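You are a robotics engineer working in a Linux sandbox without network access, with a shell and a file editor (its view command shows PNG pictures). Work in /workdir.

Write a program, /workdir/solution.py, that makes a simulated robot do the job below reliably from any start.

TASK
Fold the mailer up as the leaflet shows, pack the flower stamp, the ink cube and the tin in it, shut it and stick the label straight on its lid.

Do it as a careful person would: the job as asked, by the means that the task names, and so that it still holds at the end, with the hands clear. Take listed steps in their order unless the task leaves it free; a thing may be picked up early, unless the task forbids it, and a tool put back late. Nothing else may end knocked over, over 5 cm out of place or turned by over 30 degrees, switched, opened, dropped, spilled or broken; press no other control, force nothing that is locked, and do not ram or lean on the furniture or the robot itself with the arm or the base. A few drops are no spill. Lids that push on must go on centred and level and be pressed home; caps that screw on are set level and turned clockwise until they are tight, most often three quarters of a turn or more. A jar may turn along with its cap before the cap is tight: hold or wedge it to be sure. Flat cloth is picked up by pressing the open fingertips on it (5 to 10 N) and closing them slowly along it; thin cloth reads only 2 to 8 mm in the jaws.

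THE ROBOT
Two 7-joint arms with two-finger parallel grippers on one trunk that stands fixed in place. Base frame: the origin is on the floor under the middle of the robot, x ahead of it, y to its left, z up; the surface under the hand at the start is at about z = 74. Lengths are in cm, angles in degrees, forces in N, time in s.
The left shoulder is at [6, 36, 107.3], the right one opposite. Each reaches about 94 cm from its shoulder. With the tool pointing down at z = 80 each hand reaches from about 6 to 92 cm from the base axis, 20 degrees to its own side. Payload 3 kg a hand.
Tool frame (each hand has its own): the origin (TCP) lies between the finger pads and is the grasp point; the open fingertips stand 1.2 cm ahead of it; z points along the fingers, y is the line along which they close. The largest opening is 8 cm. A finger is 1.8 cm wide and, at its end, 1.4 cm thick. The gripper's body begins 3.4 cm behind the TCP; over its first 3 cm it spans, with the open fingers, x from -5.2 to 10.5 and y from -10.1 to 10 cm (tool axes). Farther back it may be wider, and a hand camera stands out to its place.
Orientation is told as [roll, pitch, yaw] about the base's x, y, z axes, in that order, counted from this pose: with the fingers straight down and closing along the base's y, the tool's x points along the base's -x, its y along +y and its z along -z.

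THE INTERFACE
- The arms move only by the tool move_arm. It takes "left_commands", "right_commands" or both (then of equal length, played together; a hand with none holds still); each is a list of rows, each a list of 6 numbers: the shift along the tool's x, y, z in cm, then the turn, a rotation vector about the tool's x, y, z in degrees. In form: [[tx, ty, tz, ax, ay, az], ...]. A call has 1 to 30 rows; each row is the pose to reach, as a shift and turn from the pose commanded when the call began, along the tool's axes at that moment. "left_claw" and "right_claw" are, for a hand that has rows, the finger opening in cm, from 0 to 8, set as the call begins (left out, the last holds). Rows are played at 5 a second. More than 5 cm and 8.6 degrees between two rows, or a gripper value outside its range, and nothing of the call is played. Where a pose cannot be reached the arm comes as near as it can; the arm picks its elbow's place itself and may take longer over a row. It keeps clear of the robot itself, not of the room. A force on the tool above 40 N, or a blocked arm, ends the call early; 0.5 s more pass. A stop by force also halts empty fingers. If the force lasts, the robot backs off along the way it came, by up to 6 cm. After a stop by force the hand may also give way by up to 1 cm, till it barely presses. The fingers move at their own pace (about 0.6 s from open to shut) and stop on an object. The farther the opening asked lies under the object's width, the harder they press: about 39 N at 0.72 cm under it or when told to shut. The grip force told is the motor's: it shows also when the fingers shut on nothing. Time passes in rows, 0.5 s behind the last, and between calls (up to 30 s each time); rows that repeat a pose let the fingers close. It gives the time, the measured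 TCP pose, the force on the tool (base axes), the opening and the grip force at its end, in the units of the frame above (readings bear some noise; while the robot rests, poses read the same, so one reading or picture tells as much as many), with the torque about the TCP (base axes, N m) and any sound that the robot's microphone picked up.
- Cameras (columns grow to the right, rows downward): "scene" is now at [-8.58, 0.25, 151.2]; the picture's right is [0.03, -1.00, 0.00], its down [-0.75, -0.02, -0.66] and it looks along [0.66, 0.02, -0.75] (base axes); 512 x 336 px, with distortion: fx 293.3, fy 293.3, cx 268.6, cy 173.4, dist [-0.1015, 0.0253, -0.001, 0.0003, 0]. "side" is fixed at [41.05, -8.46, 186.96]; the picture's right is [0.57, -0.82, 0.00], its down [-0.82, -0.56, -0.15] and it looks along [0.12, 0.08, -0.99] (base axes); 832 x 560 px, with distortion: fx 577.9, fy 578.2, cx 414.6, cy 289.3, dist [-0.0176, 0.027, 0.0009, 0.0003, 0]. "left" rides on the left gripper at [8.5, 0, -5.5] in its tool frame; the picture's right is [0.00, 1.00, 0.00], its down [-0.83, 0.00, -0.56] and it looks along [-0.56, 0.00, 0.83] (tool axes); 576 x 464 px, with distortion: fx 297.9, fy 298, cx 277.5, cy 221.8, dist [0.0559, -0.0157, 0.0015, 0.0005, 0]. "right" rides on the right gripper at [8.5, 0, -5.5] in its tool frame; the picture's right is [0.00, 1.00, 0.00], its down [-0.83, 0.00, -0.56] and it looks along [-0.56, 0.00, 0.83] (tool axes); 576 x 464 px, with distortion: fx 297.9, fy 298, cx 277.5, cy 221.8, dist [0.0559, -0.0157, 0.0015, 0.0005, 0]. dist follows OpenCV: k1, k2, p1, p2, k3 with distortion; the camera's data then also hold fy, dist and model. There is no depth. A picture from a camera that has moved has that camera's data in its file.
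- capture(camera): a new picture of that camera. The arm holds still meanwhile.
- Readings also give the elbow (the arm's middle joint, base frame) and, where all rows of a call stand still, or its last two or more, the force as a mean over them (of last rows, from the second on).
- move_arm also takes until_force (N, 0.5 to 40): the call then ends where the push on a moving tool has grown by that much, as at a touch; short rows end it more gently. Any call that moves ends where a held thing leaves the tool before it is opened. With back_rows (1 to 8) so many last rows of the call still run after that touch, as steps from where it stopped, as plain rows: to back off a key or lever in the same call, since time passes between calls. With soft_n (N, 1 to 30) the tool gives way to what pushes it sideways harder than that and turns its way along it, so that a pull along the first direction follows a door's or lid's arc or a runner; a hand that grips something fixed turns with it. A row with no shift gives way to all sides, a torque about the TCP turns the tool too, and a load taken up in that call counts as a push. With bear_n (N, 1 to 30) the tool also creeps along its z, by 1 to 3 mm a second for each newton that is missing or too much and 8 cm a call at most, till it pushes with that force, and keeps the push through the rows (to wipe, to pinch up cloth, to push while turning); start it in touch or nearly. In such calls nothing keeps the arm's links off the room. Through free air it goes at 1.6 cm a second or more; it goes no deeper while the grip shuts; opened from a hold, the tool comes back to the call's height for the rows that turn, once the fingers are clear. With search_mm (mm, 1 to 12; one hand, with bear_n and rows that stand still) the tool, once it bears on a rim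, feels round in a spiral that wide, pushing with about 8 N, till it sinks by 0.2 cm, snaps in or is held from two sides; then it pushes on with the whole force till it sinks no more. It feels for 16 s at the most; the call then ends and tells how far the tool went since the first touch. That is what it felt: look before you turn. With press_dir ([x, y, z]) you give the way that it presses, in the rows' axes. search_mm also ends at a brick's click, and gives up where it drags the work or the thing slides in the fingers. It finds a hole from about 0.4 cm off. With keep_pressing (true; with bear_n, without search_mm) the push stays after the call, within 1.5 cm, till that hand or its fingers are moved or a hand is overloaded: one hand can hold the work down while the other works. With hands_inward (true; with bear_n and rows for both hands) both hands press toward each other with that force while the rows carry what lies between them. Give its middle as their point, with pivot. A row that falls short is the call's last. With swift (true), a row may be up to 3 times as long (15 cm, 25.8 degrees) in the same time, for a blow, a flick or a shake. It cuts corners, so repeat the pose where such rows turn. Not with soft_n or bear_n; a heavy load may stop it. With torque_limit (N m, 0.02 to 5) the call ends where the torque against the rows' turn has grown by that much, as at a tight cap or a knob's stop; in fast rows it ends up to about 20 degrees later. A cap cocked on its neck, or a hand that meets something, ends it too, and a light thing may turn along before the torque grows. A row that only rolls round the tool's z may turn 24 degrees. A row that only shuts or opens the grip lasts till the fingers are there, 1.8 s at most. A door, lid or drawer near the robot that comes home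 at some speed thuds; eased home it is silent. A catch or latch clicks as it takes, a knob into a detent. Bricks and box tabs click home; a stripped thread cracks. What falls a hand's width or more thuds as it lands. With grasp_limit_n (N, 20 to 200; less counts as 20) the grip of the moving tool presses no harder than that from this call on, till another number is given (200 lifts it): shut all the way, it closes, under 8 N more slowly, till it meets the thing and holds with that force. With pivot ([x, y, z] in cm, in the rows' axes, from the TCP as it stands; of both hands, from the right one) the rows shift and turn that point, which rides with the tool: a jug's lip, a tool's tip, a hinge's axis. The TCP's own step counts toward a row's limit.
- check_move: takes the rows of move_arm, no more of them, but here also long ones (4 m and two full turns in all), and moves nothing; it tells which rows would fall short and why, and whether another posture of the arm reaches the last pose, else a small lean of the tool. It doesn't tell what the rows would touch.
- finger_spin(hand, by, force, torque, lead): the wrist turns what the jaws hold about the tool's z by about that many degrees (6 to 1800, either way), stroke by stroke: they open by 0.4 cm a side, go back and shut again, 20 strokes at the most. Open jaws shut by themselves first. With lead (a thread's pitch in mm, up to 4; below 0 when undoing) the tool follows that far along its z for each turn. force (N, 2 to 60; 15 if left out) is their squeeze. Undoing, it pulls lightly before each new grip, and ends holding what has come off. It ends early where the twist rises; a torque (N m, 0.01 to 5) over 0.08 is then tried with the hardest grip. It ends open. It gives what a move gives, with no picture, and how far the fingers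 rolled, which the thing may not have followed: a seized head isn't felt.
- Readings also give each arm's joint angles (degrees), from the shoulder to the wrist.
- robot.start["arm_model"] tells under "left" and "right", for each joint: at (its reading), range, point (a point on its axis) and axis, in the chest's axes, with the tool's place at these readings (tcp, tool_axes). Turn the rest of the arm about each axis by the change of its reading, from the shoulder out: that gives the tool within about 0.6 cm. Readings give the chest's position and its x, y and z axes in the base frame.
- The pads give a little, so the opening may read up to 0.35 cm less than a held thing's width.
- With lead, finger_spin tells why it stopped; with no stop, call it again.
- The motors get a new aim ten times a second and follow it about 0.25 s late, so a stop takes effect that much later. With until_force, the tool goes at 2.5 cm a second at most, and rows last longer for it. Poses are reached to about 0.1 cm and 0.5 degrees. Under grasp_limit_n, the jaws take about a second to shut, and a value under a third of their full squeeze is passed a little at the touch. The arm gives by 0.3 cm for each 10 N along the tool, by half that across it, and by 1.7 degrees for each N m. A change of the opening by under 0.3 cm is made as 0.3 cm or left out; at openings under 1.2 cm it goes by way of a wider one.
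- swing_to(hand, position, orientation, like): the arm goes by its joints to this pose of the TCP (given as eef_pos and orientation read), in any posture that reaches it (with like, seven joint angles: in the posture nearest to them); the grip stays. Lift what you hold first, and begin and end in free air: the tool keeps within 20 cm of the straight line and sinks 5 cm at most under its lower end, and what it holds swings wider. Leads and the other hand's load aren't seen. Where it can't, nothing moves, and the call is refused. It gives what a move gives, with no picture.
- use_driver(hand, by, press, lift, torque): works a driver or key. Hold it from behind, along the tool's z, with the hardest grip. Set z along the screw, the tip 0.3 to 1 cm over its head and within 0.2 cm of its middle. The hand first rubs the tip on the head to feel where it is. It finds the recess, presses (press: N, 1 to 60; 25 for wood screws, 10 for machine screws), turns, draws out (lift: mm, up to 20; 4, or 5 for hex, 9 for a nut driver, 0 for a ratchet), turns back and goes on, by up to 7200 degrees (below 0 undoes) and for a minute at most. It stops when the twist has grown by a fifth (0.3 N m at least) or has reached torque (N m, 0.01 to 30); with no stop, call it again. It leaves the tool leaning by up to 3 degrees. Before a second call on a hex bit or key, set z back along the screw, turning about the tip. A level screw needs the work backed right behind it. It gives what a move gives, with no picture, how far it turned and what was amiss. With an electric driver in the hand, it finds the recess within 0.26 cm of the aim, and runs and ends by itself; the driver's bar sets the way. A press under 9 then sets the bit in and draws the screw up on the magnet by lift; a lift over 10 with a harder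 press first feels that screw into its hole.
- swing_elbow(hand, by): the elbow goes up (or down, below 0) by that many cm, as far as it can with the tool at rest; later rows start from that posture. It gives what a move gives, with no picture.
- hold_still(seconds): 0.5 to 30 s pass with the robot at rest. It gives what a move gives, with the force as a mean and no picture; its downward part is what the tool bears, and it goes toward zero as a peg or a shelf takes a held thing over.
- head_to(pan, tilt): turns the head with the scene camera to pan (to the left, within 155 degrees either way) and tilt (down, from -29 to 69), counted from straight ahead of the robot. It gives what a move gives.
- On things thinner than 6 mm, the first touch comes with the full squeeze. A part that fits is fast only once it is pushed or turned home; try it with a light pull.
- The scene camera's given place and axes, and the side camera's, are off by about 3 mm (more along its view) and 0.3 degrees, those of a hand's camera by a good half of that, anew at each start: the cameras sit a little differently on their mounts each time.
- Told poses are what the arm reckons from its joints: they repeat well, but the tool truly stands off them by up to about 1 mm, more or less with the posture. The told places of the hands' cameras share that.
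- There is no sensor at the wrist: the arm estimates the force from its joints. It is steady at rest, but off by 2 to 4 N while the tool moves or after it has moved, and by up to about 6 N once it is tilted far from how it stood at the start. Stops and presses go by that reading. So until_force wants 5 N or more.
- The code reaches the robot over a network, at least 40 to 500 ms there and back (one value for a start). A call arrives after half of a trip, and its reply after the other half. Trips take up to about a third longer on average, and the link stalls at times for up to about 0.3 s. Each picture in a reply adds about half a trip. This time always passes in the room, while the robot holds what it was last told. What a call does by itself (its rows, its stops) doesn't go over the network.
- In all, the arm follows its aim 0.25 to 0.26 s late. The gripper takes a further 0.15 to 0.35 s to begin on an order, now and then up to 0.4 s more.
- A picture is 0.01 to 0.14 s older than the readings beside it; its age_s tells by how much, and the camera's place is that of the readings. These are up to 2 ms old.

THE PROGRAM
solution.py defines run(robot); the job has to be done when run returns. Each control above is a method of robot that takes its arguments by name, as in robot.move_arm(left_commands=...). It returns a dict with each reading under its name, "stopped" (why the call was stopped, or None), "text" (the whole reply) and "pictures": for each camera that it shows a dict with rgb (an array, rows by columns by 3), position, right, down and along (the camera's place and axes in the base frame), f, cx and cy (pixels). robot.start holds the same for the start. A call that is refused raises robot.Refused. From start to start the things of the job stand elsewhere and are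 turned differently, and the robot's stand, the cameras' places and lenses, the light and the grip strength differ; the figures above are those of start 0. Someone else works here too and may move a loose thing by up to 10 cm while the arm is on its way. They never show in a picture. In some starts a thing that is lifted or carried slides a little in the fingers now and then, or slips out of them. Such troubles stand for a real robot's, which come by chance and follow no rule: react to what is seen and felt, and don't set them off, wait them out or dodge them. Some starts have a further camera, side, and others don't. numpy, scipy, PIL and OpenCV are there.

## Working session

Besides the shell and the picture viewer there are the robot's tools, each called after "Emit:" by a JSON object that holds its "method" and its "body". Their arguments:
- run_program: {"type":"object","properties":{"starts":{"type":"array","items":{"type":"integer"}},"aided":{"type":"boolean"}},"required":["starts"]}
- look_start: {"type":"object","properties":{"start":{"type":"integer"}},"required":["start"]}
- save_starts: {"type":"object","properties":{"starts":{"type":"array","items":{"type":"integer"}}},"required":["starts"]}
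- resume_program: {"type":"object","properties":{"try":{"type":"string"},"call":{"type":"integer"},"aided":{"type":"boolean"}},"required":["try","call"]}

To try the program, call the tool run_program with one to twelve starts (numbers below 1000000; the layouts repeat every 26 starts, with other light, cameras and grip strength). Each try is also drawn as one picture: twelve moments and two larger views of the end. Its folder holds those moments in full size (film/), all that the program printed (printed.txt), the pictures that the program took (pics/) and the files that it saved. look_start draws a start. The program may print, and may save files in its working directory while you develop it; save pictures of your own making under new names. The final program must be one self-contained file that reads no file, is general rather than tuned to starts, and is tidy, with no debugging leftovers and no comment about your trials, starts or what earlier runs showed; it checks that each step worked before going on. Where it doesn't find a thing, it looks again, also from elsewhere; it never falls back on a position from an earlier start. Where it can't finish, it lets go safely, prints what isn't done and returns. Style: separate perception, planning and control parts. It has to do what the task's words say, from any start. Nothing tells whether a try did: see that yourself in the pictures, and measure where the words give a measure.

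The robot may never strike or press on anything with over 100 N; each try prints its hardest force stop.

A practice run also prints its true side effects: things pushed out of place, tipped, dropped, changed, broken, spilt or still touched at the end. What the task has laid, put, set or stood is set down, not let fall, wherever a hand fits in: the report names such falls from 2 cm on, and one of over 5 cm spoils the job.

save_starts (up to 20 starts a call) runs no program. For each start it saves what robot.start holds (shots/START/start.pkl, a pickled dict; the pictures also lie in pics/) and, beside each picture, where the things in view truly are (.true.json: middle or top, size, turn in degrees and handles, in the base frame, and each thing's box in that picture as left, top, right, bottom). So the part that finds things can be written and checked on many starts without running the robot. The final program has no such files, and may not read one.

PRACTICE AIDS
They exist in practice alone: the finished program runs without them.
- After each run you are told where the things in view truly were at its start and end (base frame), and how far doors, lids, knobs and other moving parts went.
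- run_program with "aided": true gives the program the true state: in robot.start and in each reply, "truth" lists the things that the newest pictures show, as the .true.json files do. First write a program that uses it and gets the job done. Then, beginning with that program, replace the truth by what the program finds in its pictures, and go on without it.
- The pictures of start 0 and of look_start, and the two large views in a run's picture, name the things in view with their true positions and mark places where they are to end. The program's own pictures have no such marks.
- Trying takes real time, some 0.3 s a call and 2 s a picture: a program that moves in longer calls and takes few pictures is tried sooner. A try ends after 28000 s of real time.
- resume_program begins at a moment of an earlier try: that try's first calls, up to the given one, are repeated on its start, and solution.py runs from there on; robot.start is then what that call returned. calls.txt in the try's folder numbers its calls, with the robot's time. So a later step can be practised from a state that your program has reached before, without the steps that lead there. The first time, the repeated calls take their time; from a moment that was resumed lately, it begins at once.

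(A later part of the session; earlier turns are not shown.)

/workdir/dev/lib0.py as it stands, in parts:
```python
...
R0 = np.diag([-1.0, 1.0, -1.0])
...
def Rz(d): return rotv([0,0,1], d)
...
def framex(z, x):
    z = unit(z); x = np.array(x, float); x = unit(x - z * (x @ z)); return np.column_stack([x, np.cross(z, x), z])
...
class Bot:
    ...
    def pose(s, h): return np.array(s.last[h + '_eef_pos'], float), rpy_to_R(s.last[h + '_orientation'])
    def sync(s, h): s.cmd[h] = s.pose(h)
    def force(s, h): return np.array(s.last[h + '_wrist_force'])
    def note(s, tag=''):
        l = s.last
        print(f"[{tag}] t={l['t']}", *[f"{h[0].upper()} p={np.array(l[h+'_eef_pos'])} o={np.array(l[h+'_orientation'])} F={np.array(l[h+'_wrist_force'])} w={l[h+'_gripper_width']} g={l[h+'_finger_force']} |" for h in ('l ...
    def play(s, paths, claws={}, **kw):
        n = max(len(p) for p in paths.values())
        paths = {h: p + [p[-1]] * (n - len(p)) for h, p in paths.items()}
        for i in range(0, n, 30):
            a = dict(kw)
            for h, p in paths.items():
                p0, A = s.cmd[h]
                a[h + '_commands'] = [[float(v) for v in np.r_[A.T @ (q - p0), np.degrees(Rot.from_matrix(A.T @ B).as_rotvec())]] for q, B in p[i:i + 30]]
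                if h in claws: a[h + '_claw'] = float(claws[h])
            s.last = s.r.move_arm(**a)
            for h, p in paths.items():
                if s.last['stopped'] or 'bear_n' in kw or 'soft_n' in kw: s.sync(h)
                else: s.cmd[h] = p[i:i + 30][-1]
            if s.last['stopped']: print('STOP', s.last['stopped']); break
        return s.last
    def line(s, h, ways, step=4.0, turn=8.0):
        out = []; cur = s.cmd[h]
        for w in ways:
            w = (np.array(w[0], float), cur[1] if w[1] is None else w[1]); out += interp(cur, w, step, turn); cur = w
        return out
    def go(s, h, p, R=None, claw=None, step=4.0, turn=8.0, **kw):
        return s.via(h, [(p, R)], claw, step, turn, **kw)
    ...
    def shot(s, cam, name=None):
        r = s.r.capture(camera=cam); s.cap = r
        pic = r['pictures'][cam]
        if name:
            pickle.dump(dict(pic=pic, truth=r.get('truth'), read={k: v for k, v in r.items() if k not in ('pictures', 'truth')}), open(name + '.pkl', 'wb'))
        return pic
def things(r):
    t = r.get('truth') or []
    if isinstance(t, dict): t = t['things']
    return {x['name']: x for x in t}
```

View /workdir/tmp/a.png

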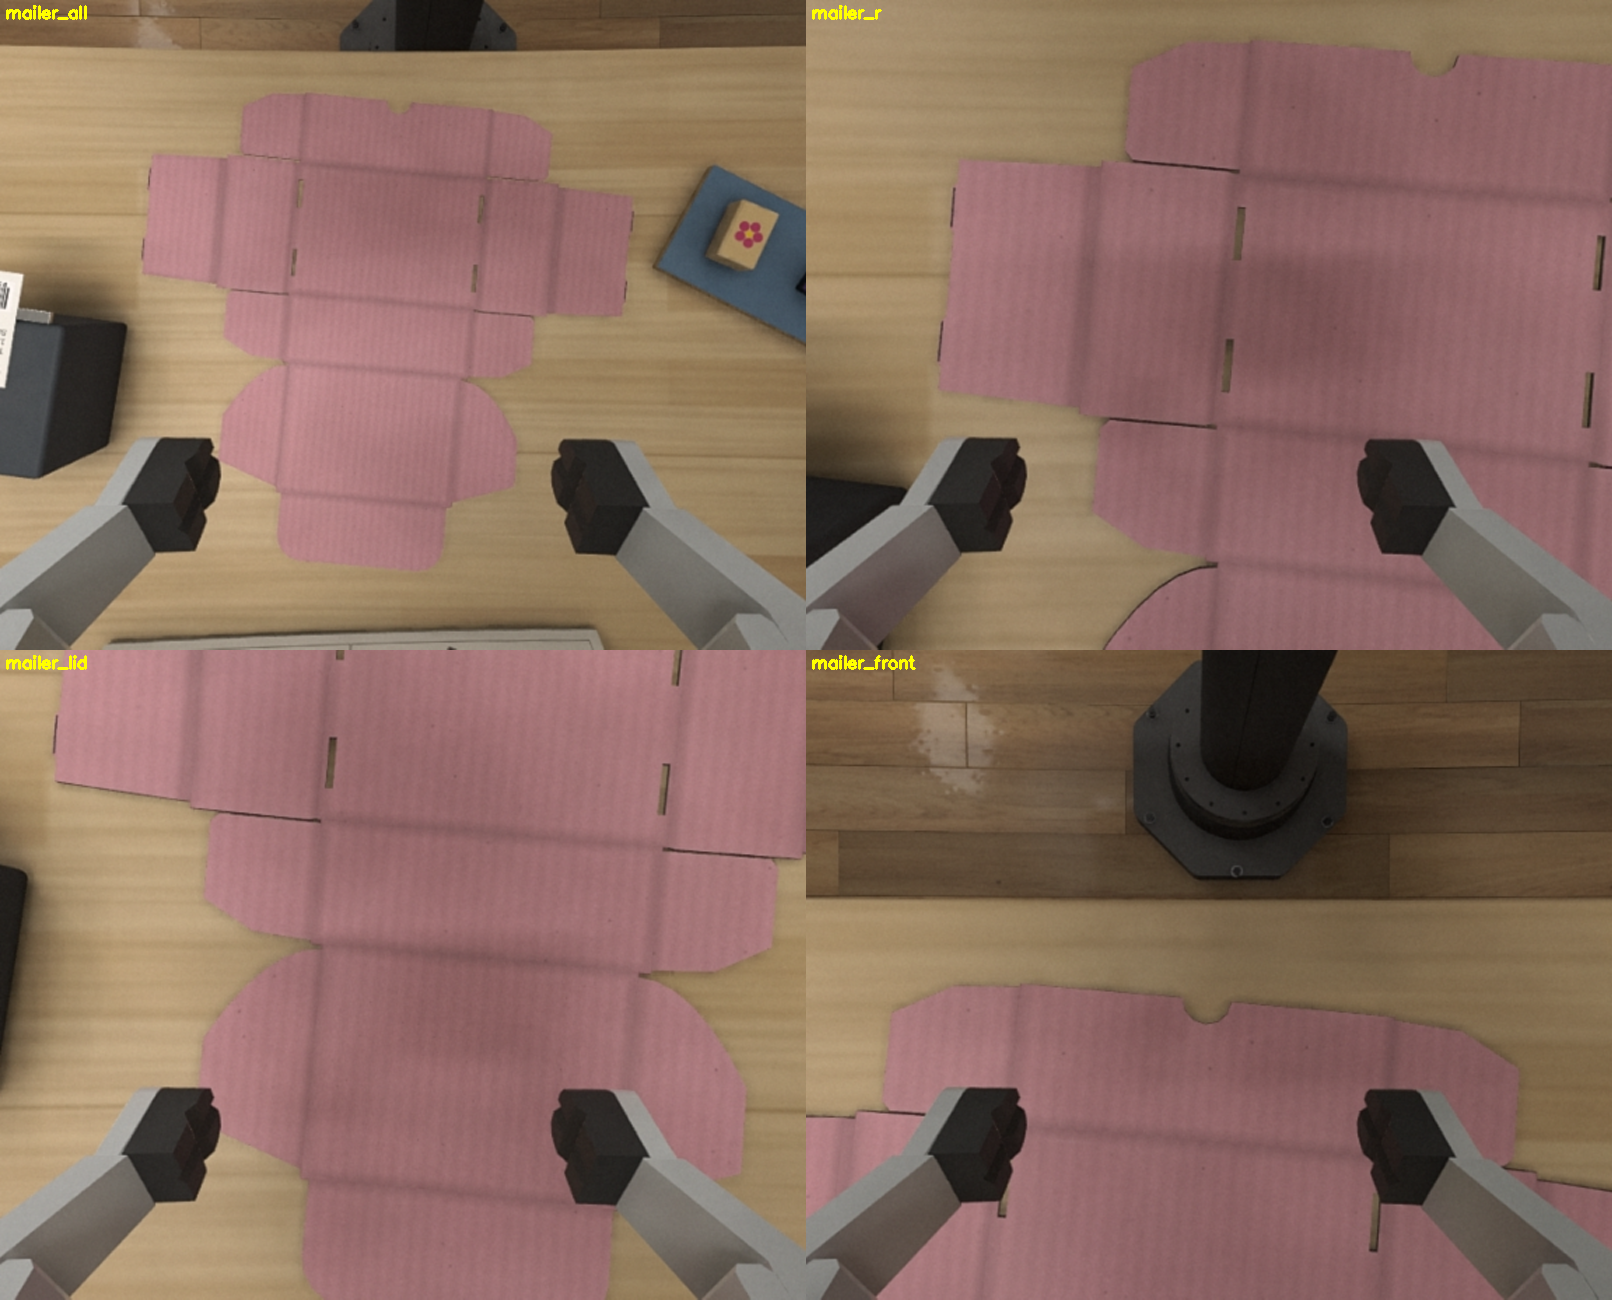

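View /workdir/tmp/b.png

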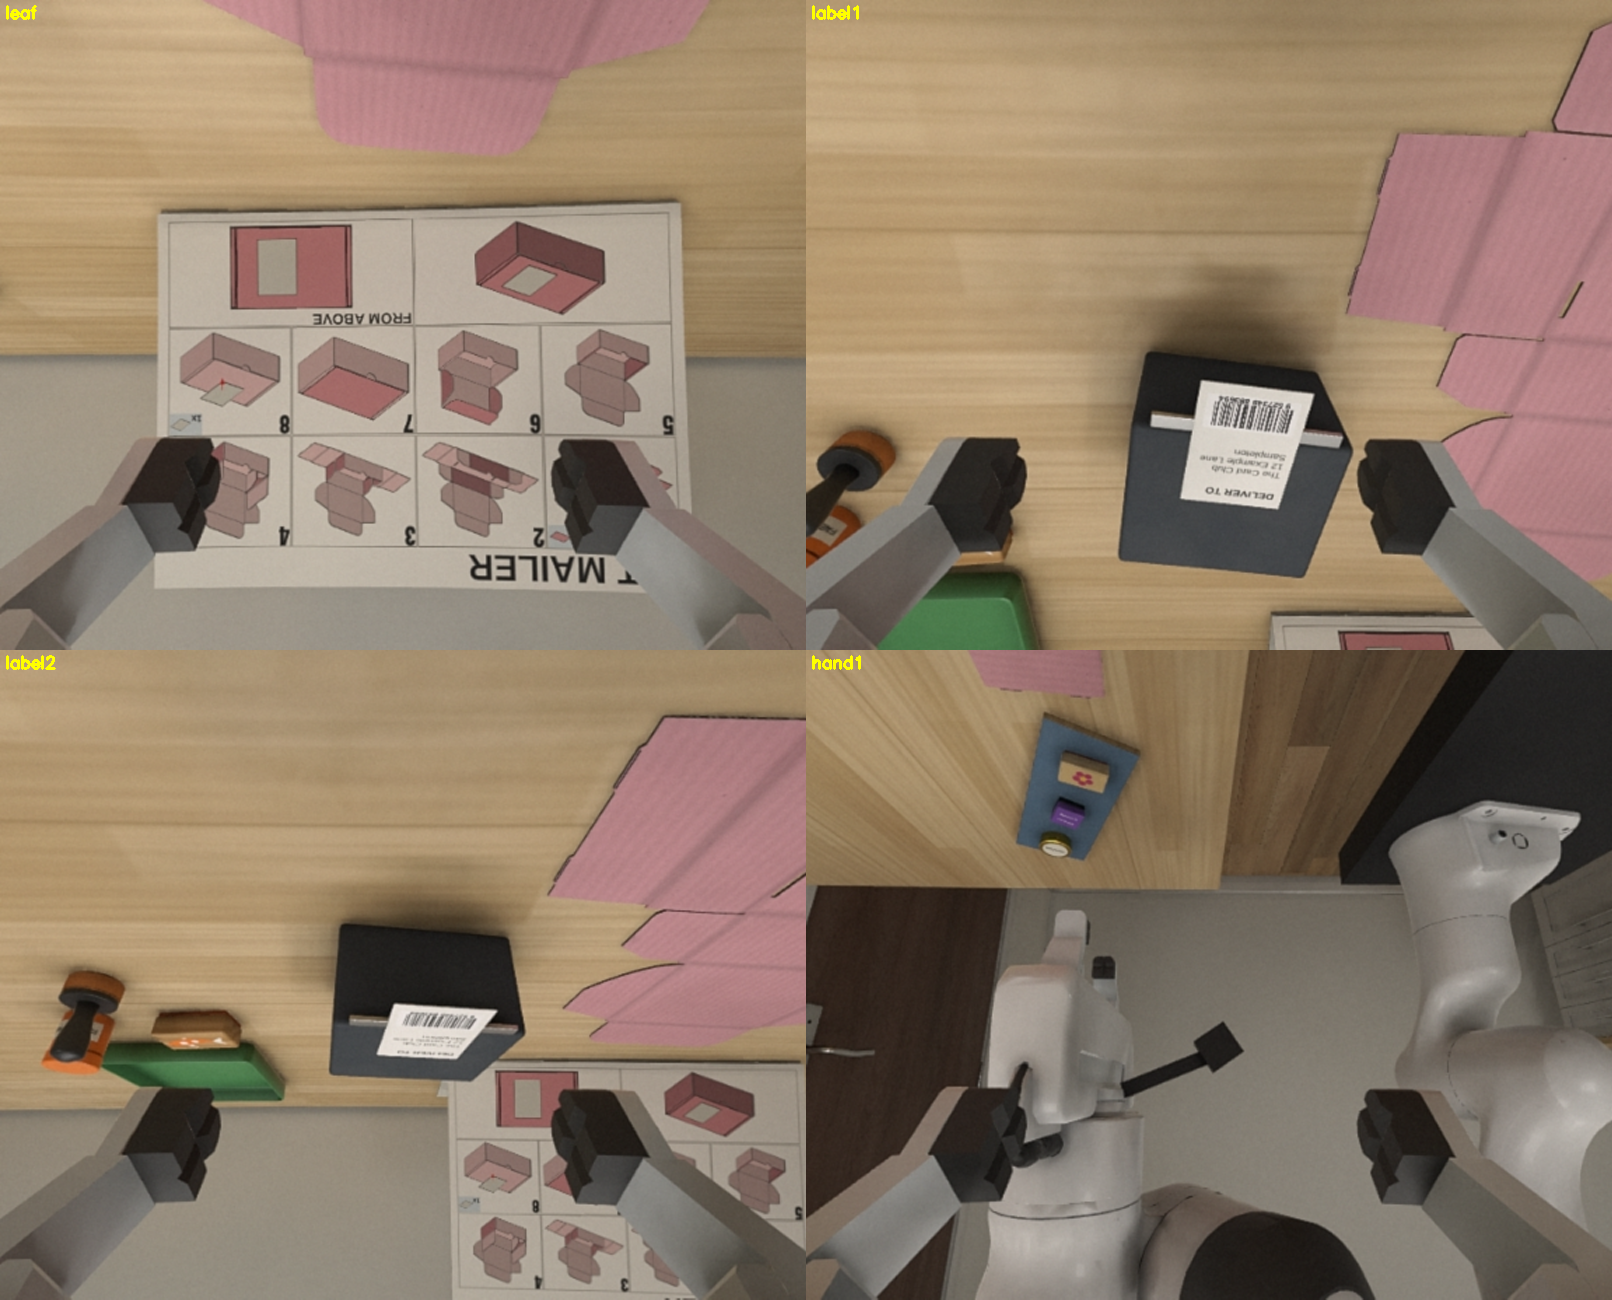

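```bash
cd /workdir; cat > dev/cam.py <<'E'
import numpy as np, cv2
class Cam:
    def __init__(s, pic):
        s.rgb = pic['rgb']; s.p = np.array(pic['position'], float)
        M = np.column_stack([pic['right'], pic['down'], pic['along']]).astype(float)
        U, _, Vt = np.linalg.svd(M); s.R = U @ Vt
        s.K = np.array([[pic['f'], 0, pic['cx']], [0, pic.get('fy', pic['f']), pic['cy']], [0, 0, 1.0]])
        s.d = np.array(pic.get('dist', np.zeros(5)), float)
    def project(s, P):
        P = np.asarray(P, float); q = (P - s.p) @ s.R
        z = np.maximum(q[..., 2], 1e-3); x = q[..., 0] / z; y = q[..., 1] / z
        r2 = x * x + y * y; k1, k2, p1, p2, k3 = s.d
        g = 1 + r2 * (k1 + r2 * (k2 + r2 * k3))
        u = x * g + 2 * p1 * x * y + p2 * (r2 + 2 * x * x); v = y * g + p1 * (r2 + 2 * y * y) + 2 * p2 * x * y
        uv = np.stack([s.K[0, 0] * u + s.K[0, 2], s.K[1, 1] * v + s.K[1, 2]], -1)
        uv[(r2 > 2.2) | (q[..., 2] < 0.1)] = -1e4
        return uv
    def rays(s, uv):
        n = cv2.undistortPoints(np.asarray(uv, float).reshape(-1, 1, 2), s.K, s.d).reshape(-1, 2)
        return np.column_stack([n, np.ones(len(n))]) @ s.R.T
    def on_z(s, uv, z):
        d = s.rays(uv); return s.p + d * ((z - s.p[2]) / d[:, 2])[:, None]
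    def ortho(s, origin, ex, ey, xr, yr, res):
        xs = np.arange(xr[0], xr[1], res); ys = np.arange(yr[1], yr[0], -res)
        P = np.asarray(origin, float) + xs[None, :, None] * np.asarray(ex, float) + ys[:, None, None] * np.asarray(ey, float)
        uv = s.project(P).astype(np.float32)
        return cv2.remap(s.rgb, uv[..., 0], uv[..., 1], cv2.INTER_CUBIC)
E
cat > tmp/o.py <<'E'
import sys; sys.path.insert(0,'dev')
from cam import *; import pickle
a=np.radians(-95); ex=np.array([np.cos(a),np.sin(a),0]); ey=np.array([-np.sin(a),np.cos(a),0])
res=0.03
def grid(im,xr,yr):
    im=im[...,::-1].copy()
    for x in range(int(xr[0]),int(xr[1])+1):
        u=int(round((x-xr[0])/res)); 
        for y in range(int(yr[0]),int(yr[1])+1):
            v=int(round((yr[1]-y)/res)); cv2.circle(im,(u,v),1 if (x%5 or y%5) else 3,(255,0,0),-1)
            if x%5==0 and y%5==0: cv2.putText(im,f'{x},{y}',(u+3,v-3),0,0.4,(255,255,255),1)
    return im
c=Cam(pickle.load(open('runs/004_start4/mailer_all.pkl','rb'))['pic'])
xr=(-23,23); yr=(-14,31)
cv2.imwrite('tmp/a.png',grid(c.ortho([54.6,-9.7,74.17],ex,ey,xr,yr,res),xr,yr))
c=Cam(pickle.load(open('runs/004_start4/leaf.pkl','rb'))['pic'])
cv2.imwrite('tmp/b.png',cv2.resize(c.rgb[140:430,105:500,::-1][::-1,::-1],None,fx=4,fy=4,interpolation=cv2.INTER_CUBIC))
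E
python3 tmp/o.py
```

```text
(no output)
```

View /workdir/tmp/a.png

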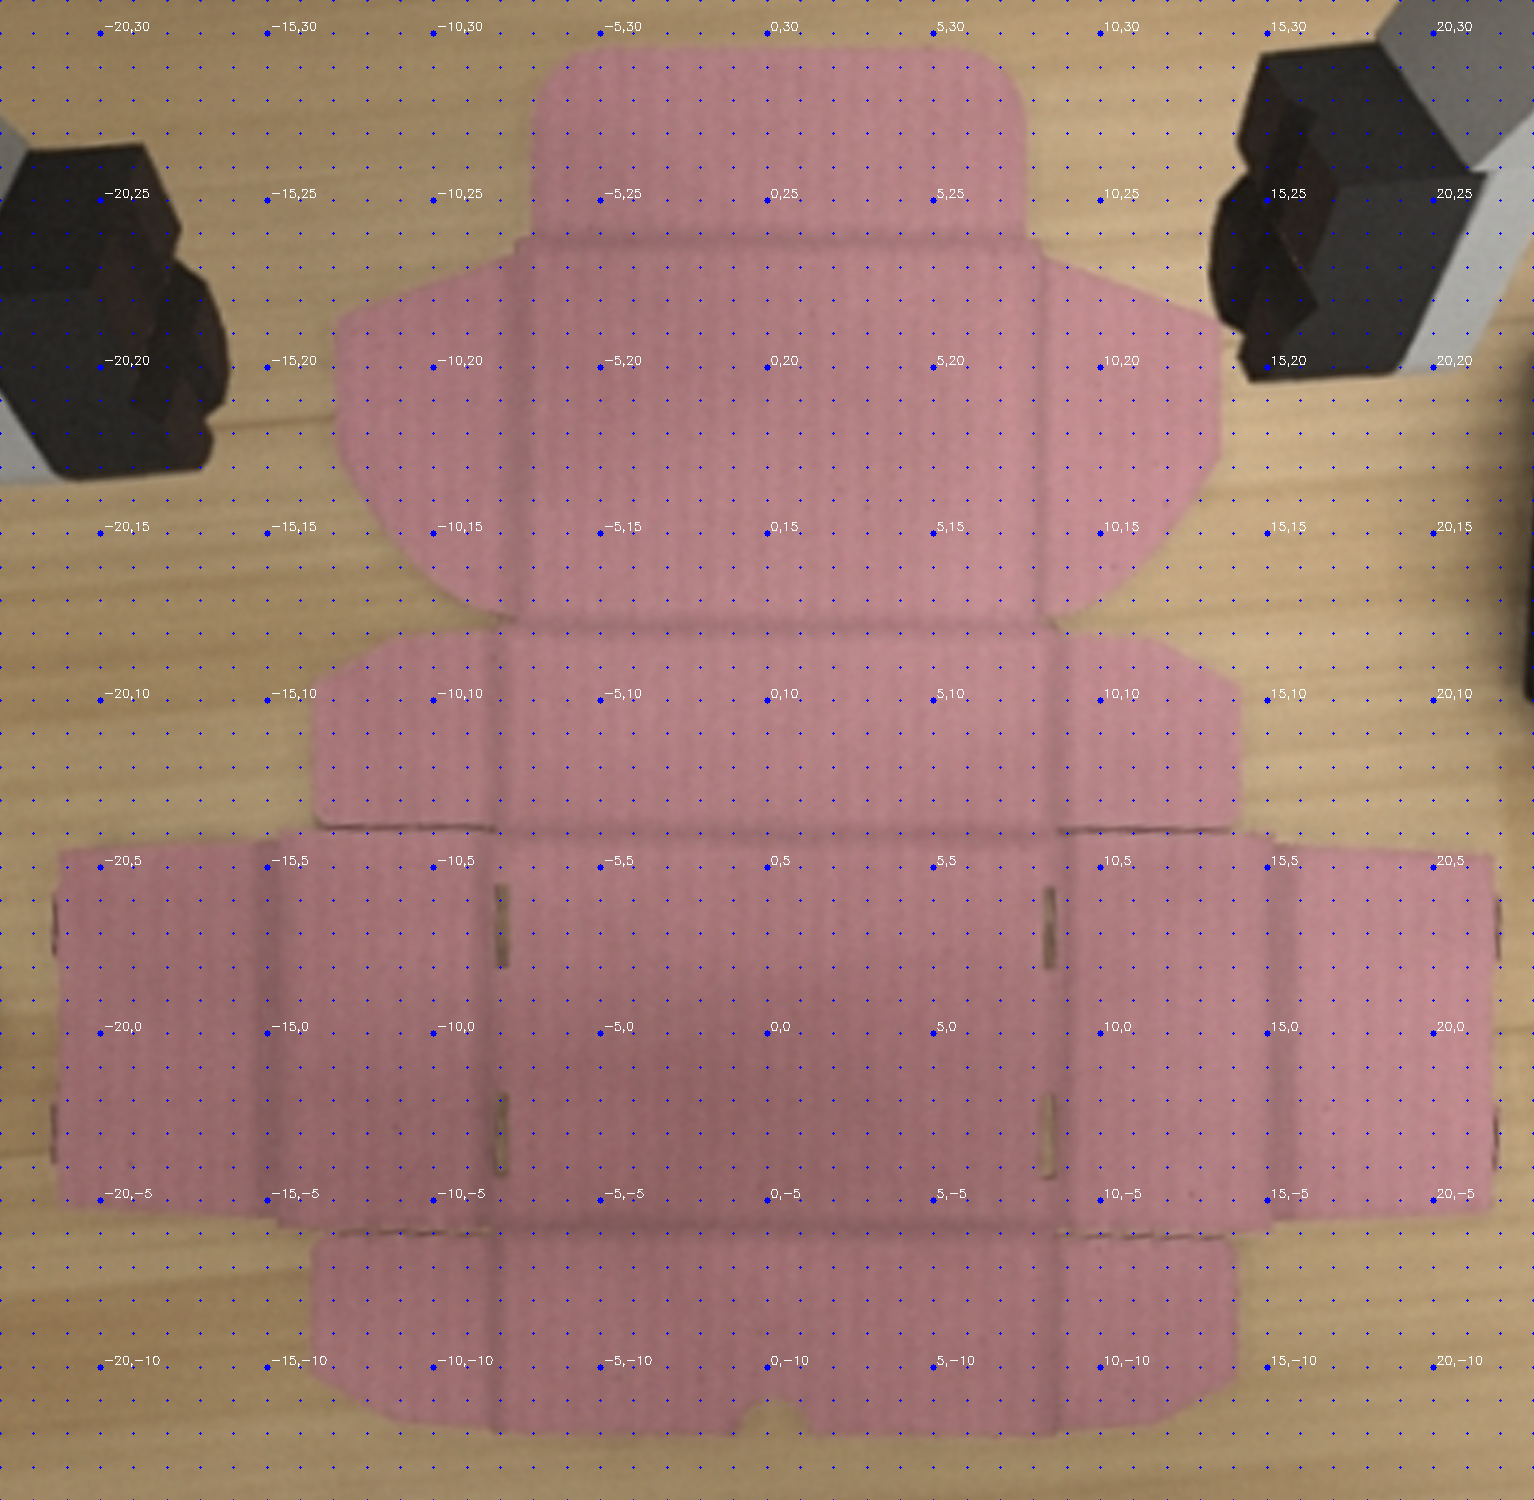

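View /workdir/tmp/b.png

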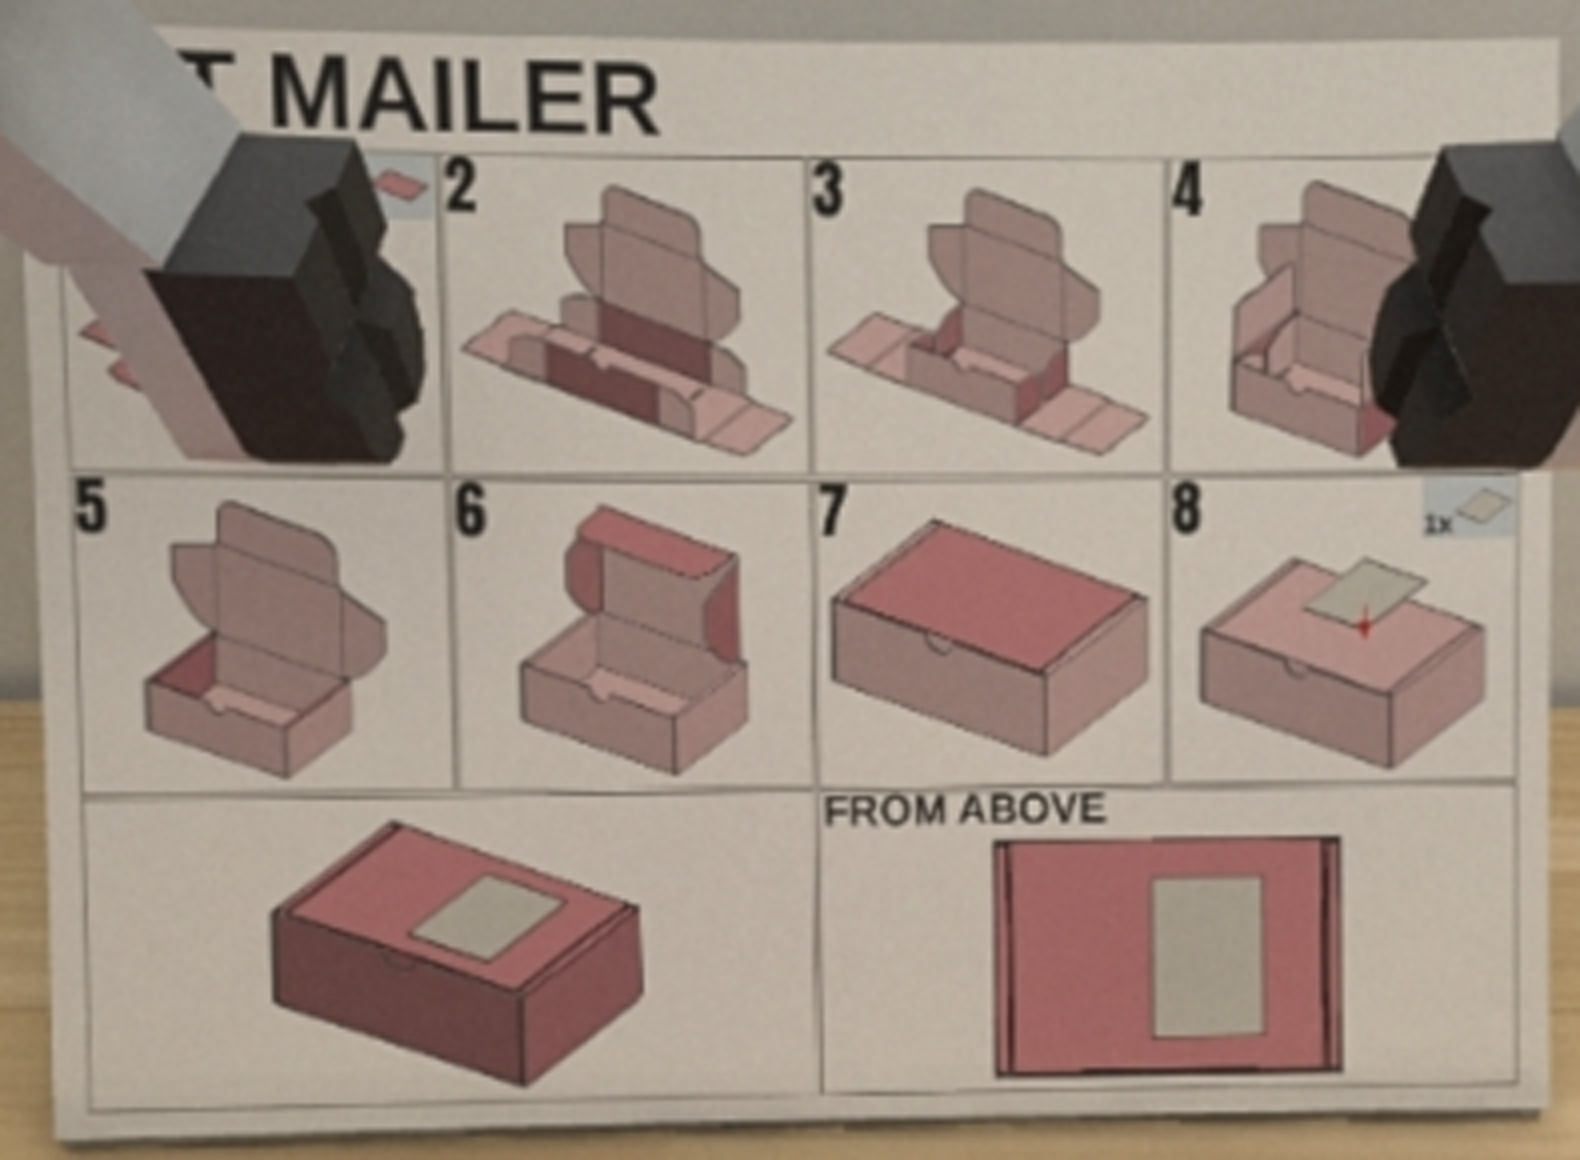

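```bash
cd /workdir; python3 -m pip list 2>/dev/null | head -40; which gcc g++ cc; python3 - <<'E'
import re
s=open('dev/lib0.py').read()
s=s.replace("""                else: s.cmd[h] = p[i:i + 30][-1]
""","""                else:
                    s.cmd[h] = p[i:i + 30][-1]
                    if np.linalg.norm(s.cmd[h][0] - s.pose(h)[0]) > 1.0: print('SHORT', h, s.cmd[h][0], s.pose(h)[0]); s.sync(h)
            extra = [l for l in s.last['text'].split('\\n') if not l.startswith(('t:', 'left_', 'right_', 'chest', 'head pan', 'left joints allow', 'right joints allow'))]
            if extra: print('   >>', extra)
""").replace("if s.last['stopped']: print('STOP', s.last['stopped']); break","if s.last['stopped']: break")
s+='''
SHORT = {'mailer front wall':'F','mailer back wall':'B','mailer lid':'lid','mailer tuck flap':'tuck'}
for sd,S in (('left','L'),('right','R')):
    for a,b_ in (('outer wall','o'),('wall top','t'),('inner wall','i'),('front ear','fe'),('back ear','be'),('lid wing','w')): SHORT[f'mailer {sd} {a}']=S+b_
def st(b, tag=''):
    T = things(b.last); m = T.get('mailer')
    print(f'  {tag}:', m and (m['centre'], m['yaw'], m['tilt']), ' '.join(f"{v}={T[k]['now']:.0f}" if abs(T[k]['now'])>10 else f"{v}={T[k]['now']:.1f}" for k, v in SHORT.items() if k in T))
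def mframe(b):
    m = things(b.last)['mailer']; c = np.array(m['centre']); c[2] = 74.0
    return c, Rz(m['yaw'])
'''
open('dev/lib0.py','w').write(s)
E
cat > dev/e2.py <<'E'
def run(robot):
    b = Bot(robot)
    c, M = mframe(b); W = lambda x, y, z=0: c + M @ np.array([x, y, z]); ex, ey, ez = M.T
    b.play({'left': b.line('left', [([35, 50, 110], R0)]), 'right': b.line('right', [([35, -50, 110], R0)])}, {'left': 0, 'right': 0})
    b.shot('side'); b.last = b.cap; st(b, 'side')
    b.shot('scene'); b.last = b.cap; st(b, 'scene')
    RL = framex([0, 0, -1], -ex); RR = framex([0, 0, -1], ex)
    b.play({'left': b.line('left', [(W(-4, 0, 20), RL), (W(-4, 0, 2.5), RL)]), 'right': b.line('right', [(W(23, 0, 22), RR), (W(23, 0, 12), RR)])})
    b.note('above')
    b.go('left', W(-4, 0, 0.5), step=0.25, until_force=6); b.note('touchL')
    b.play({'left': [b.cmd['left']] * 5}, bear_n=12, keep_pressing=True); b.note('hold')
    b.go('right', W(23, 0, 2.2))
    b.go('right', W(23, 0, 0.5), step=0.2, until_force=5); b.note('touchR')
    b.last = robot.hold_still(seconds=0.5); b.note('still'); st(b)
    z = b.pose('right')[0][2] - 74
    for x in np.arange(22.7, 21.7, -0.1):
        b.go('right', W(x, 0, z)); b.note(f'x{x:.1f}'); st(b)
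        if b.force('right') @ ex > 7: break
    for dz in (0.1, 0.2, 0.4, 0.8, 1.2, 2, 3):
        b.go('right', W(x - (12.8 - np.sqrt(12.8**2 - dz**2)), 0, z + dz), step=0.3); b.note(f'dz{dz}'); st(b)
    b.shot('left', 'l'); b.shot('right', 'r')
E
cat dev/lib0.py dev/e2.py > solution.py
```

```text
which: no gcc in (/usr/local/sbin:/usr/local/bin:/usr/sbin:/usr/bin:/sbin:/bin)
which: no g++ in (/usr/local/sbin:/usr/local/bin:/usr/sbin:/usr/bin:/sbin:/bin)
which: no cc in (/usr/local/sbin:/usr/local/bin:/usr/sbin:/usr/bin:/sbin:/bin)
```

Emit:
{"method": "run_program", "body": {"starts": [4], "aided": true}}

```text
start 4: the program ran to its end; ended at 40 s after 28 calls; force stops 1, the hardest at 52 N; side effects: kit box is still touched; picture: runs/005_start4/film.png
truly, at the start (base frame, cm): mailer middle [54.6, -9.7, 74.1], turned -95.0 degrees; flower stamp middle [54.9, 19.7, 75.8], turned 156.0 degrees; mailer inside top [55.0, -9.8, 74.2], turned -95.0 degrees; ink cube middle [58.8, 27.0, 75.8], turned 146.0 degrees; tin middle [62.7, 34.3, 75.7], turned 152.0 degrees; label middle [62.4, -38.6, 81.5], turned -98.0 degrees; project board middle [58.8, 27.0, 74.4], turned 152.0 degrees; mailer right wall top middle [53.3, -24.7, 74.1], turned to 0.0 degrees (shut 90.0, open 0.0); mailer right inner wall middle [53.0, -28.0, 74.1], turned to 0.0 degrees (shut 90.0, open 0.0); mailer right outer wall middle [53.6, -21.4, 74.1], turned to -0.0 degrees (shut 90.0, open 0.0); mailer right back ear middle [62.4, -21.4, 74.1], turned to 0.0 degrees (shut 90.0, open 0.0); mailer right front ear middle [44.9, -19.9, 74.1], turned to -0.0 degrees (shut 90.0, open 0.0); label feeder middle [66.6, -39.2, 77.7], turned -98.0 degrees; mailer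 back wall middle [63.5, -10.5, 74.1], turned to -0.0 degrees (shut 90.0, open 0.0); mailer right lid wing middle [71.6, -21.3, 74.1], turned to 0.0 degrees (shut 90.0, open 0.0); mailer left inner wall middle [56.1, 8.5, 74.1], turned to 0.0 degrees (shut 90.0, open 0.0)
truly, at the end (base frame, cm): mailer middle [54.7, -9.9, 74.1], turned -95.0 degrees; flower stamp middle [54.9, 19.7, 75.8], turned 156.0 degrees; mailer inside top [55.1, -9.9, 74.2], turned -95.0 degrees; ink cube middle [58.8, 27.0, 75.8], turned 146.0 degrees; tin middle [62.7, 34.3, 75.7], turned 152.0 degrees; label middle [62.4, -38.6, 81.5], turned -98.0 degrees; mailer right inner wall middle [53.1, -28.1, 74.1], turned to -0.0 degrees (shut 90.0, open 0.0); mailer left outer wall middle [55.7, 1.8, 74.1], turned to 0.0 degrees (shut 90.0, open 0.0); mailer right wall top middle [53.4, -24.8, 74.1], turned to -0.0 degrees (shut 90.0, open 0.0); mailer back wall middle [63.6, -10.6, 74.1], turned to 0.0 degrees (shut 90.0, open 0.0); mailer front wall middle [45.8, -9.1, 74.1], turned to 0.0 degrees (shut 90.0, open 0.0); mailer left wall top middle [56.0, 5.1, 74.1], turned to -0.0 degrees (shut 90.0, open 0.0); mailer left back ear middle [64.4, 0.3, 74.1], turned to 0.0 degrees (shut 90.0, open 0.0); mailer left front ear middle [46.9, 1.8, 74.1], turned to 0.0 degrees (shut 90.0, open 0.0); mailer right outer wall middle [53.7, -21.5, 74.1], turned to 0.0 degrees (shut 90.0, open 0.0); mailer left inner wall middle [56.3, 8.4, 74.1], turned to -0.0 degrees (shut 90.0, open 0.0)
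truly, parts that move: mailer right wall top turns from 90 (shut) to 0 (open) degrees: 0 at the start, 0 to 0 on the way, -0 at the end; mailer right inner wall turns from 90 (shut) to 0 (open) degrees: 0 at the start, 0 to 0 on the way, -0 at the end; mailer right outer wall turns from 90 (shut) to 0 (open) degrees: -0 at the start, -0 to -0 on the way, 0 at the end; mailer right back ear turns from 90 (shut) to 0 (open) degrees: 0 at the start, 0 to 0 on the way, 0 at the end; mailer right front ear turns from 90 (shut) to 0 (open) degrees: -0 at the start, -0 to -0 on the way, -0 at the end; mailer back wall turns from 90 (shut) to 0 (open) degrees: -0 at the start, -0 to -0 on the way, 0 at the end; mailer right lid wing turns from 90 (shut) to 0 (open) degrees: 0 at the start, 0 to 0 on the way, 0 at the end; mailer left inner wall turns from 90 (shut) to 0 (open) degrees: 0 at the start, 0 to 0 on the way, -0 at the end
 0.3 0.4] w=0.0 g=27.5 | R p=[ 52.64 -31.48  78.05] o=[-0.3 -0.2 85. ] F=[0.3 0.7 1.5] w=0.0 g=0.2 | 
  : ([54.7, -9.8, 74.1], -95.0, 0) F=0.0 B=-0.0 Lo=0.0 Lt=-0.0 Li=-0.0 Lfe=0.0 Lbe=0.0 Ro=0.0 Rt=-0.0 Ri=-0.0
   >> ['stops so far: 1, the hardest at 52 N']
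[dz0.1] t=30.6 L p=[55.04 -5.8  75.38] o=[  0.3  -0.1 -95.1] F=[1.5 0.4 0.4] w=0.0 g=27.1 | R p=[ 52.64 -31.49  78.05] o=[-0.3 -0.2 85. ] F=[0.4 0.8 1.3] w=0.0 g=0.1 | 
  : ([54.7, -9.8, 74.1], -95.0, 0) F=0.0 B=-0.0 Lo=0.0 Lt=-0.0 Li=-0.0 Lfe=0.0 Lbe=0.0 Ro=0.0 Rt=-0.0 Ri=-0.0
   >> ['stops so far: 1, the hardest at 52 N']
[dz0.2] t=31.6 L p=[55.04 -5.8  75.38] o=[  0.3  -0.1 -95.1] F=[1.2 0.5 0.5] w=0.0 g=27.3 | R p=[ 52.65 -31.52  78.16] o=[-0.3 -0.2 85. ] F=[0.1 1.5 1. ] w=0.0 g=0.0 | 
  : ([54.7, -9.8, 74.1], -95.0, 0) F=0.0 B=-0.0 Lo=0.0 Lt=-0.0 Li=-0.0 Lfe=0.0 Lbe=0.0 Ro=0.0 Rt=-0.0 Ri=-0.0
   >> ['stops so far: 1, the hardest at 52 N']
[dz0.4] t=32.7 L p=[55.04 -5.8  75.38] o=[  0.3  -0.1 -95.1] F=[1.5 0.4 0.3] w=0.0 g=27.6 | R p=[ 52.63 -31.52  78.32] o=[-0.3 -0.2 85. ] F=[ 0.   0.8 -0.2] w=0.0 g=0.0 | 
  : ([54.7, -9.8, 74.1], -95.0, 0) F=0.0 B=0.0 Lo=0.0 Lt=-0.0 Li=-0.0 Lfe=0.0 Lbe=0.0 Ro=0.0 Rt=-0.0 Ri=-0.0
   >> ['stops so far: 1, the hardest at 52 N']
[dz0.8] t=34.0 L p=[55.04 -5.8  75.38] o=[  0.3  -0.1 -95.1] F=[1.5 0.5 0.5] w=0.0 g=27.3 | R p=[ 52.62 -31.47  78.8 ] o=[-0.3 -0.2 85. ] F=[-0.8 -0.8  2.8] w=0.0 g=0.1 | 
  : ([54.7, -9.8, 74.1], -95.0, 0) F=0.0 B=0.0 Lo=0.0 Lt=-0.0 Li=-0.0 Lfe=0.0 Lbe=0.0 Ro=0.0 Rt=-0.0 Ri=-0.0
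   >> ['stops so far: 1, the hardest at 52 N']
[dz1.2] t=35.3 L p=[55.05 -5.8  75.38] o=[  0.3  -0.1 -95.1] F=[1.7 0.2 0.4] w=0.0 g=27.1 | R p=[ 52.68 -31.37  79.19] o=[-0.3 -0.2 85. ] F=[-2.5 -0.5  1.4] w=0.0 g=0.1 | 
  : ([54.7, -9.8, 74.1], -95.0, 0) F=0.0 B=0.0 Lo=0.0 Lt=-0.0 Li=-0.0 Lfe=0.0 Lbe=0.0 Ro=0.0 Rt=-0.0 Ri=-0.0
   >> ['stops so far: 1, the hardest at 52 N']
[dz2] t=36.7 L p=[55.04 -5.8  75.39] o=[  0.3  -0.1 -95.1] F=[1.5 0.5 0.3] w=0.0 g=27.3 | R p=[ 52.67 -31.29  79.92] o=[-0.2 -0.2 84.9] F=[-1.  -0.8  1.6] w=0.0 g=0.1 | 
  : ([54.7, -9.9, 74.1], -95.0, 0) F=0.0 B=0.0 Lo=0.0 Lt=-0.0 Li=-0.0 Lfe=0.0 Lbe=0.0 Ro=0.0 Rt=-0.0 Ri=-0.0
   >> ['stops so far: 1, the hardest at 52 N']
[dz3] t=38.4 L p=[55.04 -5.81 75.38] o=[  0.3  -0.1 -95.1] F=[1.7 0.5 0.4] w=0.0 g=27.2 | R p=[ 52.72 -31.16  80.97] o=[-0.2 -0.2 85. ] F=[ 0.1 -0.1  2.4] w=0.0 g=0.0 | 
  : ([54.7, -9.9, 74.1], -95.0, 0) F=0.0 B=0.0 Lo=0.0 Lt=-0.0 Li=-0.0 Lfe=0.0 Lbe=0.0 Ro=0.0 Rt=-0.0 Ri=-0.0
```

```bash
cd /workdir; head -c 3500 runs/005_start4/printed.txt
```

```text
  side: ([54.6, -9.7, 74.1], -95.0, 0) 
  scene: ([54.6, -9.7, 74.1], -95.0, 0) 
[above] t=10.2 L p=[54.91 -5.67 76.49] o=[  0.    0.  -95.1] F=[1.8 2.4 0.4] w=0.0 g=27.4 | R p=[ 52.57 -32.68  86.  ] o=[ 0.  -0.2 84.9] F=[ 0.4 -0.4  0.9] w=0.0 g=26.9 | 
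   >> ["stopped in row 7 (left hand): the force on the tool changed by as much as was asked; the commanded pose now lies on the row's line, as far along as the tool got"]
[touchL] t=12.5 L p=[54.97 -5.76 75.38] o=[  0.    0.  -95.1] F=[0.8 2.4 2.3] w=0.0 g=26.9 | R p=[ 52.57 -32.68  86.  ] o=[ 0.  -0.2 84.9] F=[ 0.3 -0.3  0.8] w=0.0 g=27.2 | stopped in row 7 (left hand): the force on the tool changed by as much as was asked; the commanded pose now lies on the row's line, as far along as the tool got
[hold] t=14.3 L p=[55.06 -5.81 75.36] o=[  0.2  -0.1 -95.1] F=[-2.1  2.9 12. ] w=0.0 g=27.1 | R p=[ 52.55 -32.68  86.01] o=[ 0.  -0.2 84.9] F=[ 0.4 -0.3  1. ] w=0.0 g=27.3 | 
   >> ['stops so far: 1, the hardest at 52 N', 'stopped in row 3 (right hand): the force on the tool passed its limit at 52 N (the readings are from after the stop); the commanded pose is now the measured one']
   >> ['stops so far: 1, the hardest at 52 N', "stopped in row 3 (right hand): the force on the tool changed by as much as was asked; the commanded pose now lies on the row's line, as far along as the tool got"]
[touchR] t=17.4 L p=[55.04 -5.8  75.38] o=[  0.3  -0.1 -95.1] F=[1.5 0.5 0.5] w=0.0 g=27.2 | R p=[ 52.79 -32.56  78.01] o=[-0.6 -0.2 84.9] F=[-0.3 -0.3  1.8] w=0.0 g=0.0 | stopped in row 3 (right hand): the force on the tool changed by as much as was asked; the commanded pose now lies on the row's line, as far along as the tool got
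[still] t=18.8 L p=[55.04 -5.8  75.38] o=[  0.3  -0.1 -95.1] F=[1.5 0.6 0.6] w=0.0 g=27.3 | R p=[ 52.8  -32.57  78.01] o=[-0.5 -0.2 84.9] F=[-1.3 -0.1  3. ] w=0.0 g=0.1 | 
  : ([54.7, -9.8, 74.1], -95.0, 0) F=0.0 B=-0.0 Lo=0.0 Lt=-0.0 Li=-0.0 Lfe=0.0 Lbe=0.0 Ro=0.0 Rt=-0.0 Ri=-0.0
   >> ['stops so far: 1, the hardest at 52 N']
[x22.7] t=19.9 L p=[55.05 -5.8  75.38] o=[  0.3  -0.1 -95.1] F=[1.6 0.4 0.6] w=0.0 g=27.3 | R p=[ 52.64 -32.34  78.04] o=[-0.3 -0.2 85. ] F=[-1.1 -0.3  2. ] w=0.0 g=0.1 | 
  : ([54.7, -9.8, 74.1], -95.0, 0) F=0.0 B=-0.0 Lo=0.0 Lt=-0.0 Li=-0.0 Lfe=0.0 Lbe=0.0 Ro=0.0 Rt=-0.0 Ri=-0.0
   >> ['stops so far: 1, the hardest at 52 N']
[x22.6] t=20.9 L p=[55.04 -5.8  75.38] o=[  0.3  -0.1 -95.1] F=[1.  0.6 1.4] w=0.0 g=27.5 | R p=[ 52.66 -32.27  78.02] o=[-0.5 -0.2 84.9] F=[0.5 0.6 1.9] w=0.0 g=0.1 | 
  : ([54.7, -9.8, 74.1], -95.0, 0) F=0.0 B=-0.0 Lo=0.0 Lt=-0.0 Li=-0.0 Lfe=0.0 Lbe=0.0 Ro=0.0 Rt=-0.0 Ri=-0.0
   >> ['stops so far: 1, the hardest at 52 N']
[x22.5] t=22.0 L p=[55.04 -5.8  75.38] o=[  0.3  -0.1 -95.1] F=[1.4 0.6 0.5] w=0.0 g=26.8 | R p=[ 52.6  -32.15  78.02] o=[-0.3 -0.2 85. ] F=[-0.3 -0.1  2. ] w=0.0 g=0.0 | 
  : ([54.7, -9.8, 74.1], -95.0, 0) F=0.0 B=-0.0 Lo=0.0 Lt=-0.0 Li=-0.0 Lfe=0.0 Lbe=0.0 Ro=0.0 Rt=-0.0 Ri=-0.0
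   >> ['stops so far: 1, the hardest at 52 N']
[x22.4] t=23.1 L p=[55.04 -5.8  75.38] o=[  0.3  -0.1 -95.1] F=[1.4 0.4 0.5] w=0.0 g=26.6 | R p=[ 52.59 -32.08  78.01] o=[-0.5 -0.2 84.8] F=[1.1 0.4 2.6] w=0.0 g=0.1 | 
  : ([54.7, -9.8, 74.1], -95.0, 0) F=0.0 B=0.0 Lo=0.0 Lt=-0.0 Li=-0.0 Lfe=0.0 Lbe=0.0 Ro=0.0 Rt=-0.0 Ri=-0.0
   >> ['stops so far: 1, the hardest at 52 N']
[x22.3] t=24.2 L p=[55.04 -5.8  75.38] o=[  0.3  -0.1 -95.1] F=[1.4 0.5 0.5] w=0.0 g=27.6 | R p=[ 52.58 -31.98  78.04] o=[-0.3 -0.2 84.9] F=[0.7 0.  2. ] w=0.0 g=0.1 | 
  
```

```bash
cd /workdir; python3 - <<'E'
s=open('dev/lib0.py').read()
s=s.replace("'left joints allow', 'right joints allow'))]","'left joints allow', 'right joints allow', 'stops so far'))]")
s=s.replace("if extra: print('   >>', extra)","if extra: print('   >>', [e[:110] for e in extra])")
s=s.replace('''    def note(s, tag=''):
        l = s.last''','''    def note(s, tag='', hands=('left', 'right')):
        l = s.last''').replace("for h in ('left','right')], l['stopped'] or '')","for h in hands])")
open('dev/lib0.py','w').write(s)
E
cat > dev/e2.py <<'E'
def run(robot):
    b = Bot(robot)
    c, M = mframe(b); W = lambda x, y, z=0: c + M @ np.array([x, y, z]); ex, ey, ez = M.T
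    RL = framex([0, 0, -1], -ex); RR = framex([0, 0, -1], ex)
    b.play({'left': b.line('left', [(W(-23, 0, 20), RL), (W(-23, 0, 3), RL)]), 'right': b.line('right', [(W(4, 0, 22), RR), (W(4, 0, 2.5), RR)])}, {'left': 0, 'right': 0})
    b.note('above')
    b.go('right', W(4, 0, 0.5), step=0.25, until_force=6); b.note('touchR')
    b.play({'right': [b.cmd['right']] * 5}, bear_n=12, keep_pressing=True); b.note('hold')
    b.go('left', W(-23, 0, 0.5), step=0.2, until_force=5); b.note('touchL')
    b.last = robot.hold_still(seconds=0.5); b.note('still'); st(b)
    z = b.pose('left')[0][2] - 74
    for x in np.arange(22.6, 21.6, -0.1):
        b.go('left', W(-x, 0, z)); b.note(f'x{x:.1f}'); st(b)
        if b.force('left') @ -ex > 7: break
    for dz in (0.1, 0.2, 0.4, 0.8, 1.2, 2, 3):
        b.go('left', W(-x + (12.8 - np.sqrt(12.8**2 - dz**2)), 0, z + dz), step=0.3); b.note(f'dz{dz}'); st(b)
    b.shot('left', 'l'); b.shot('right', 'r')
E
cat dev/lib0.py dev/e2.py > solution.py
```

```text
(no output)
```

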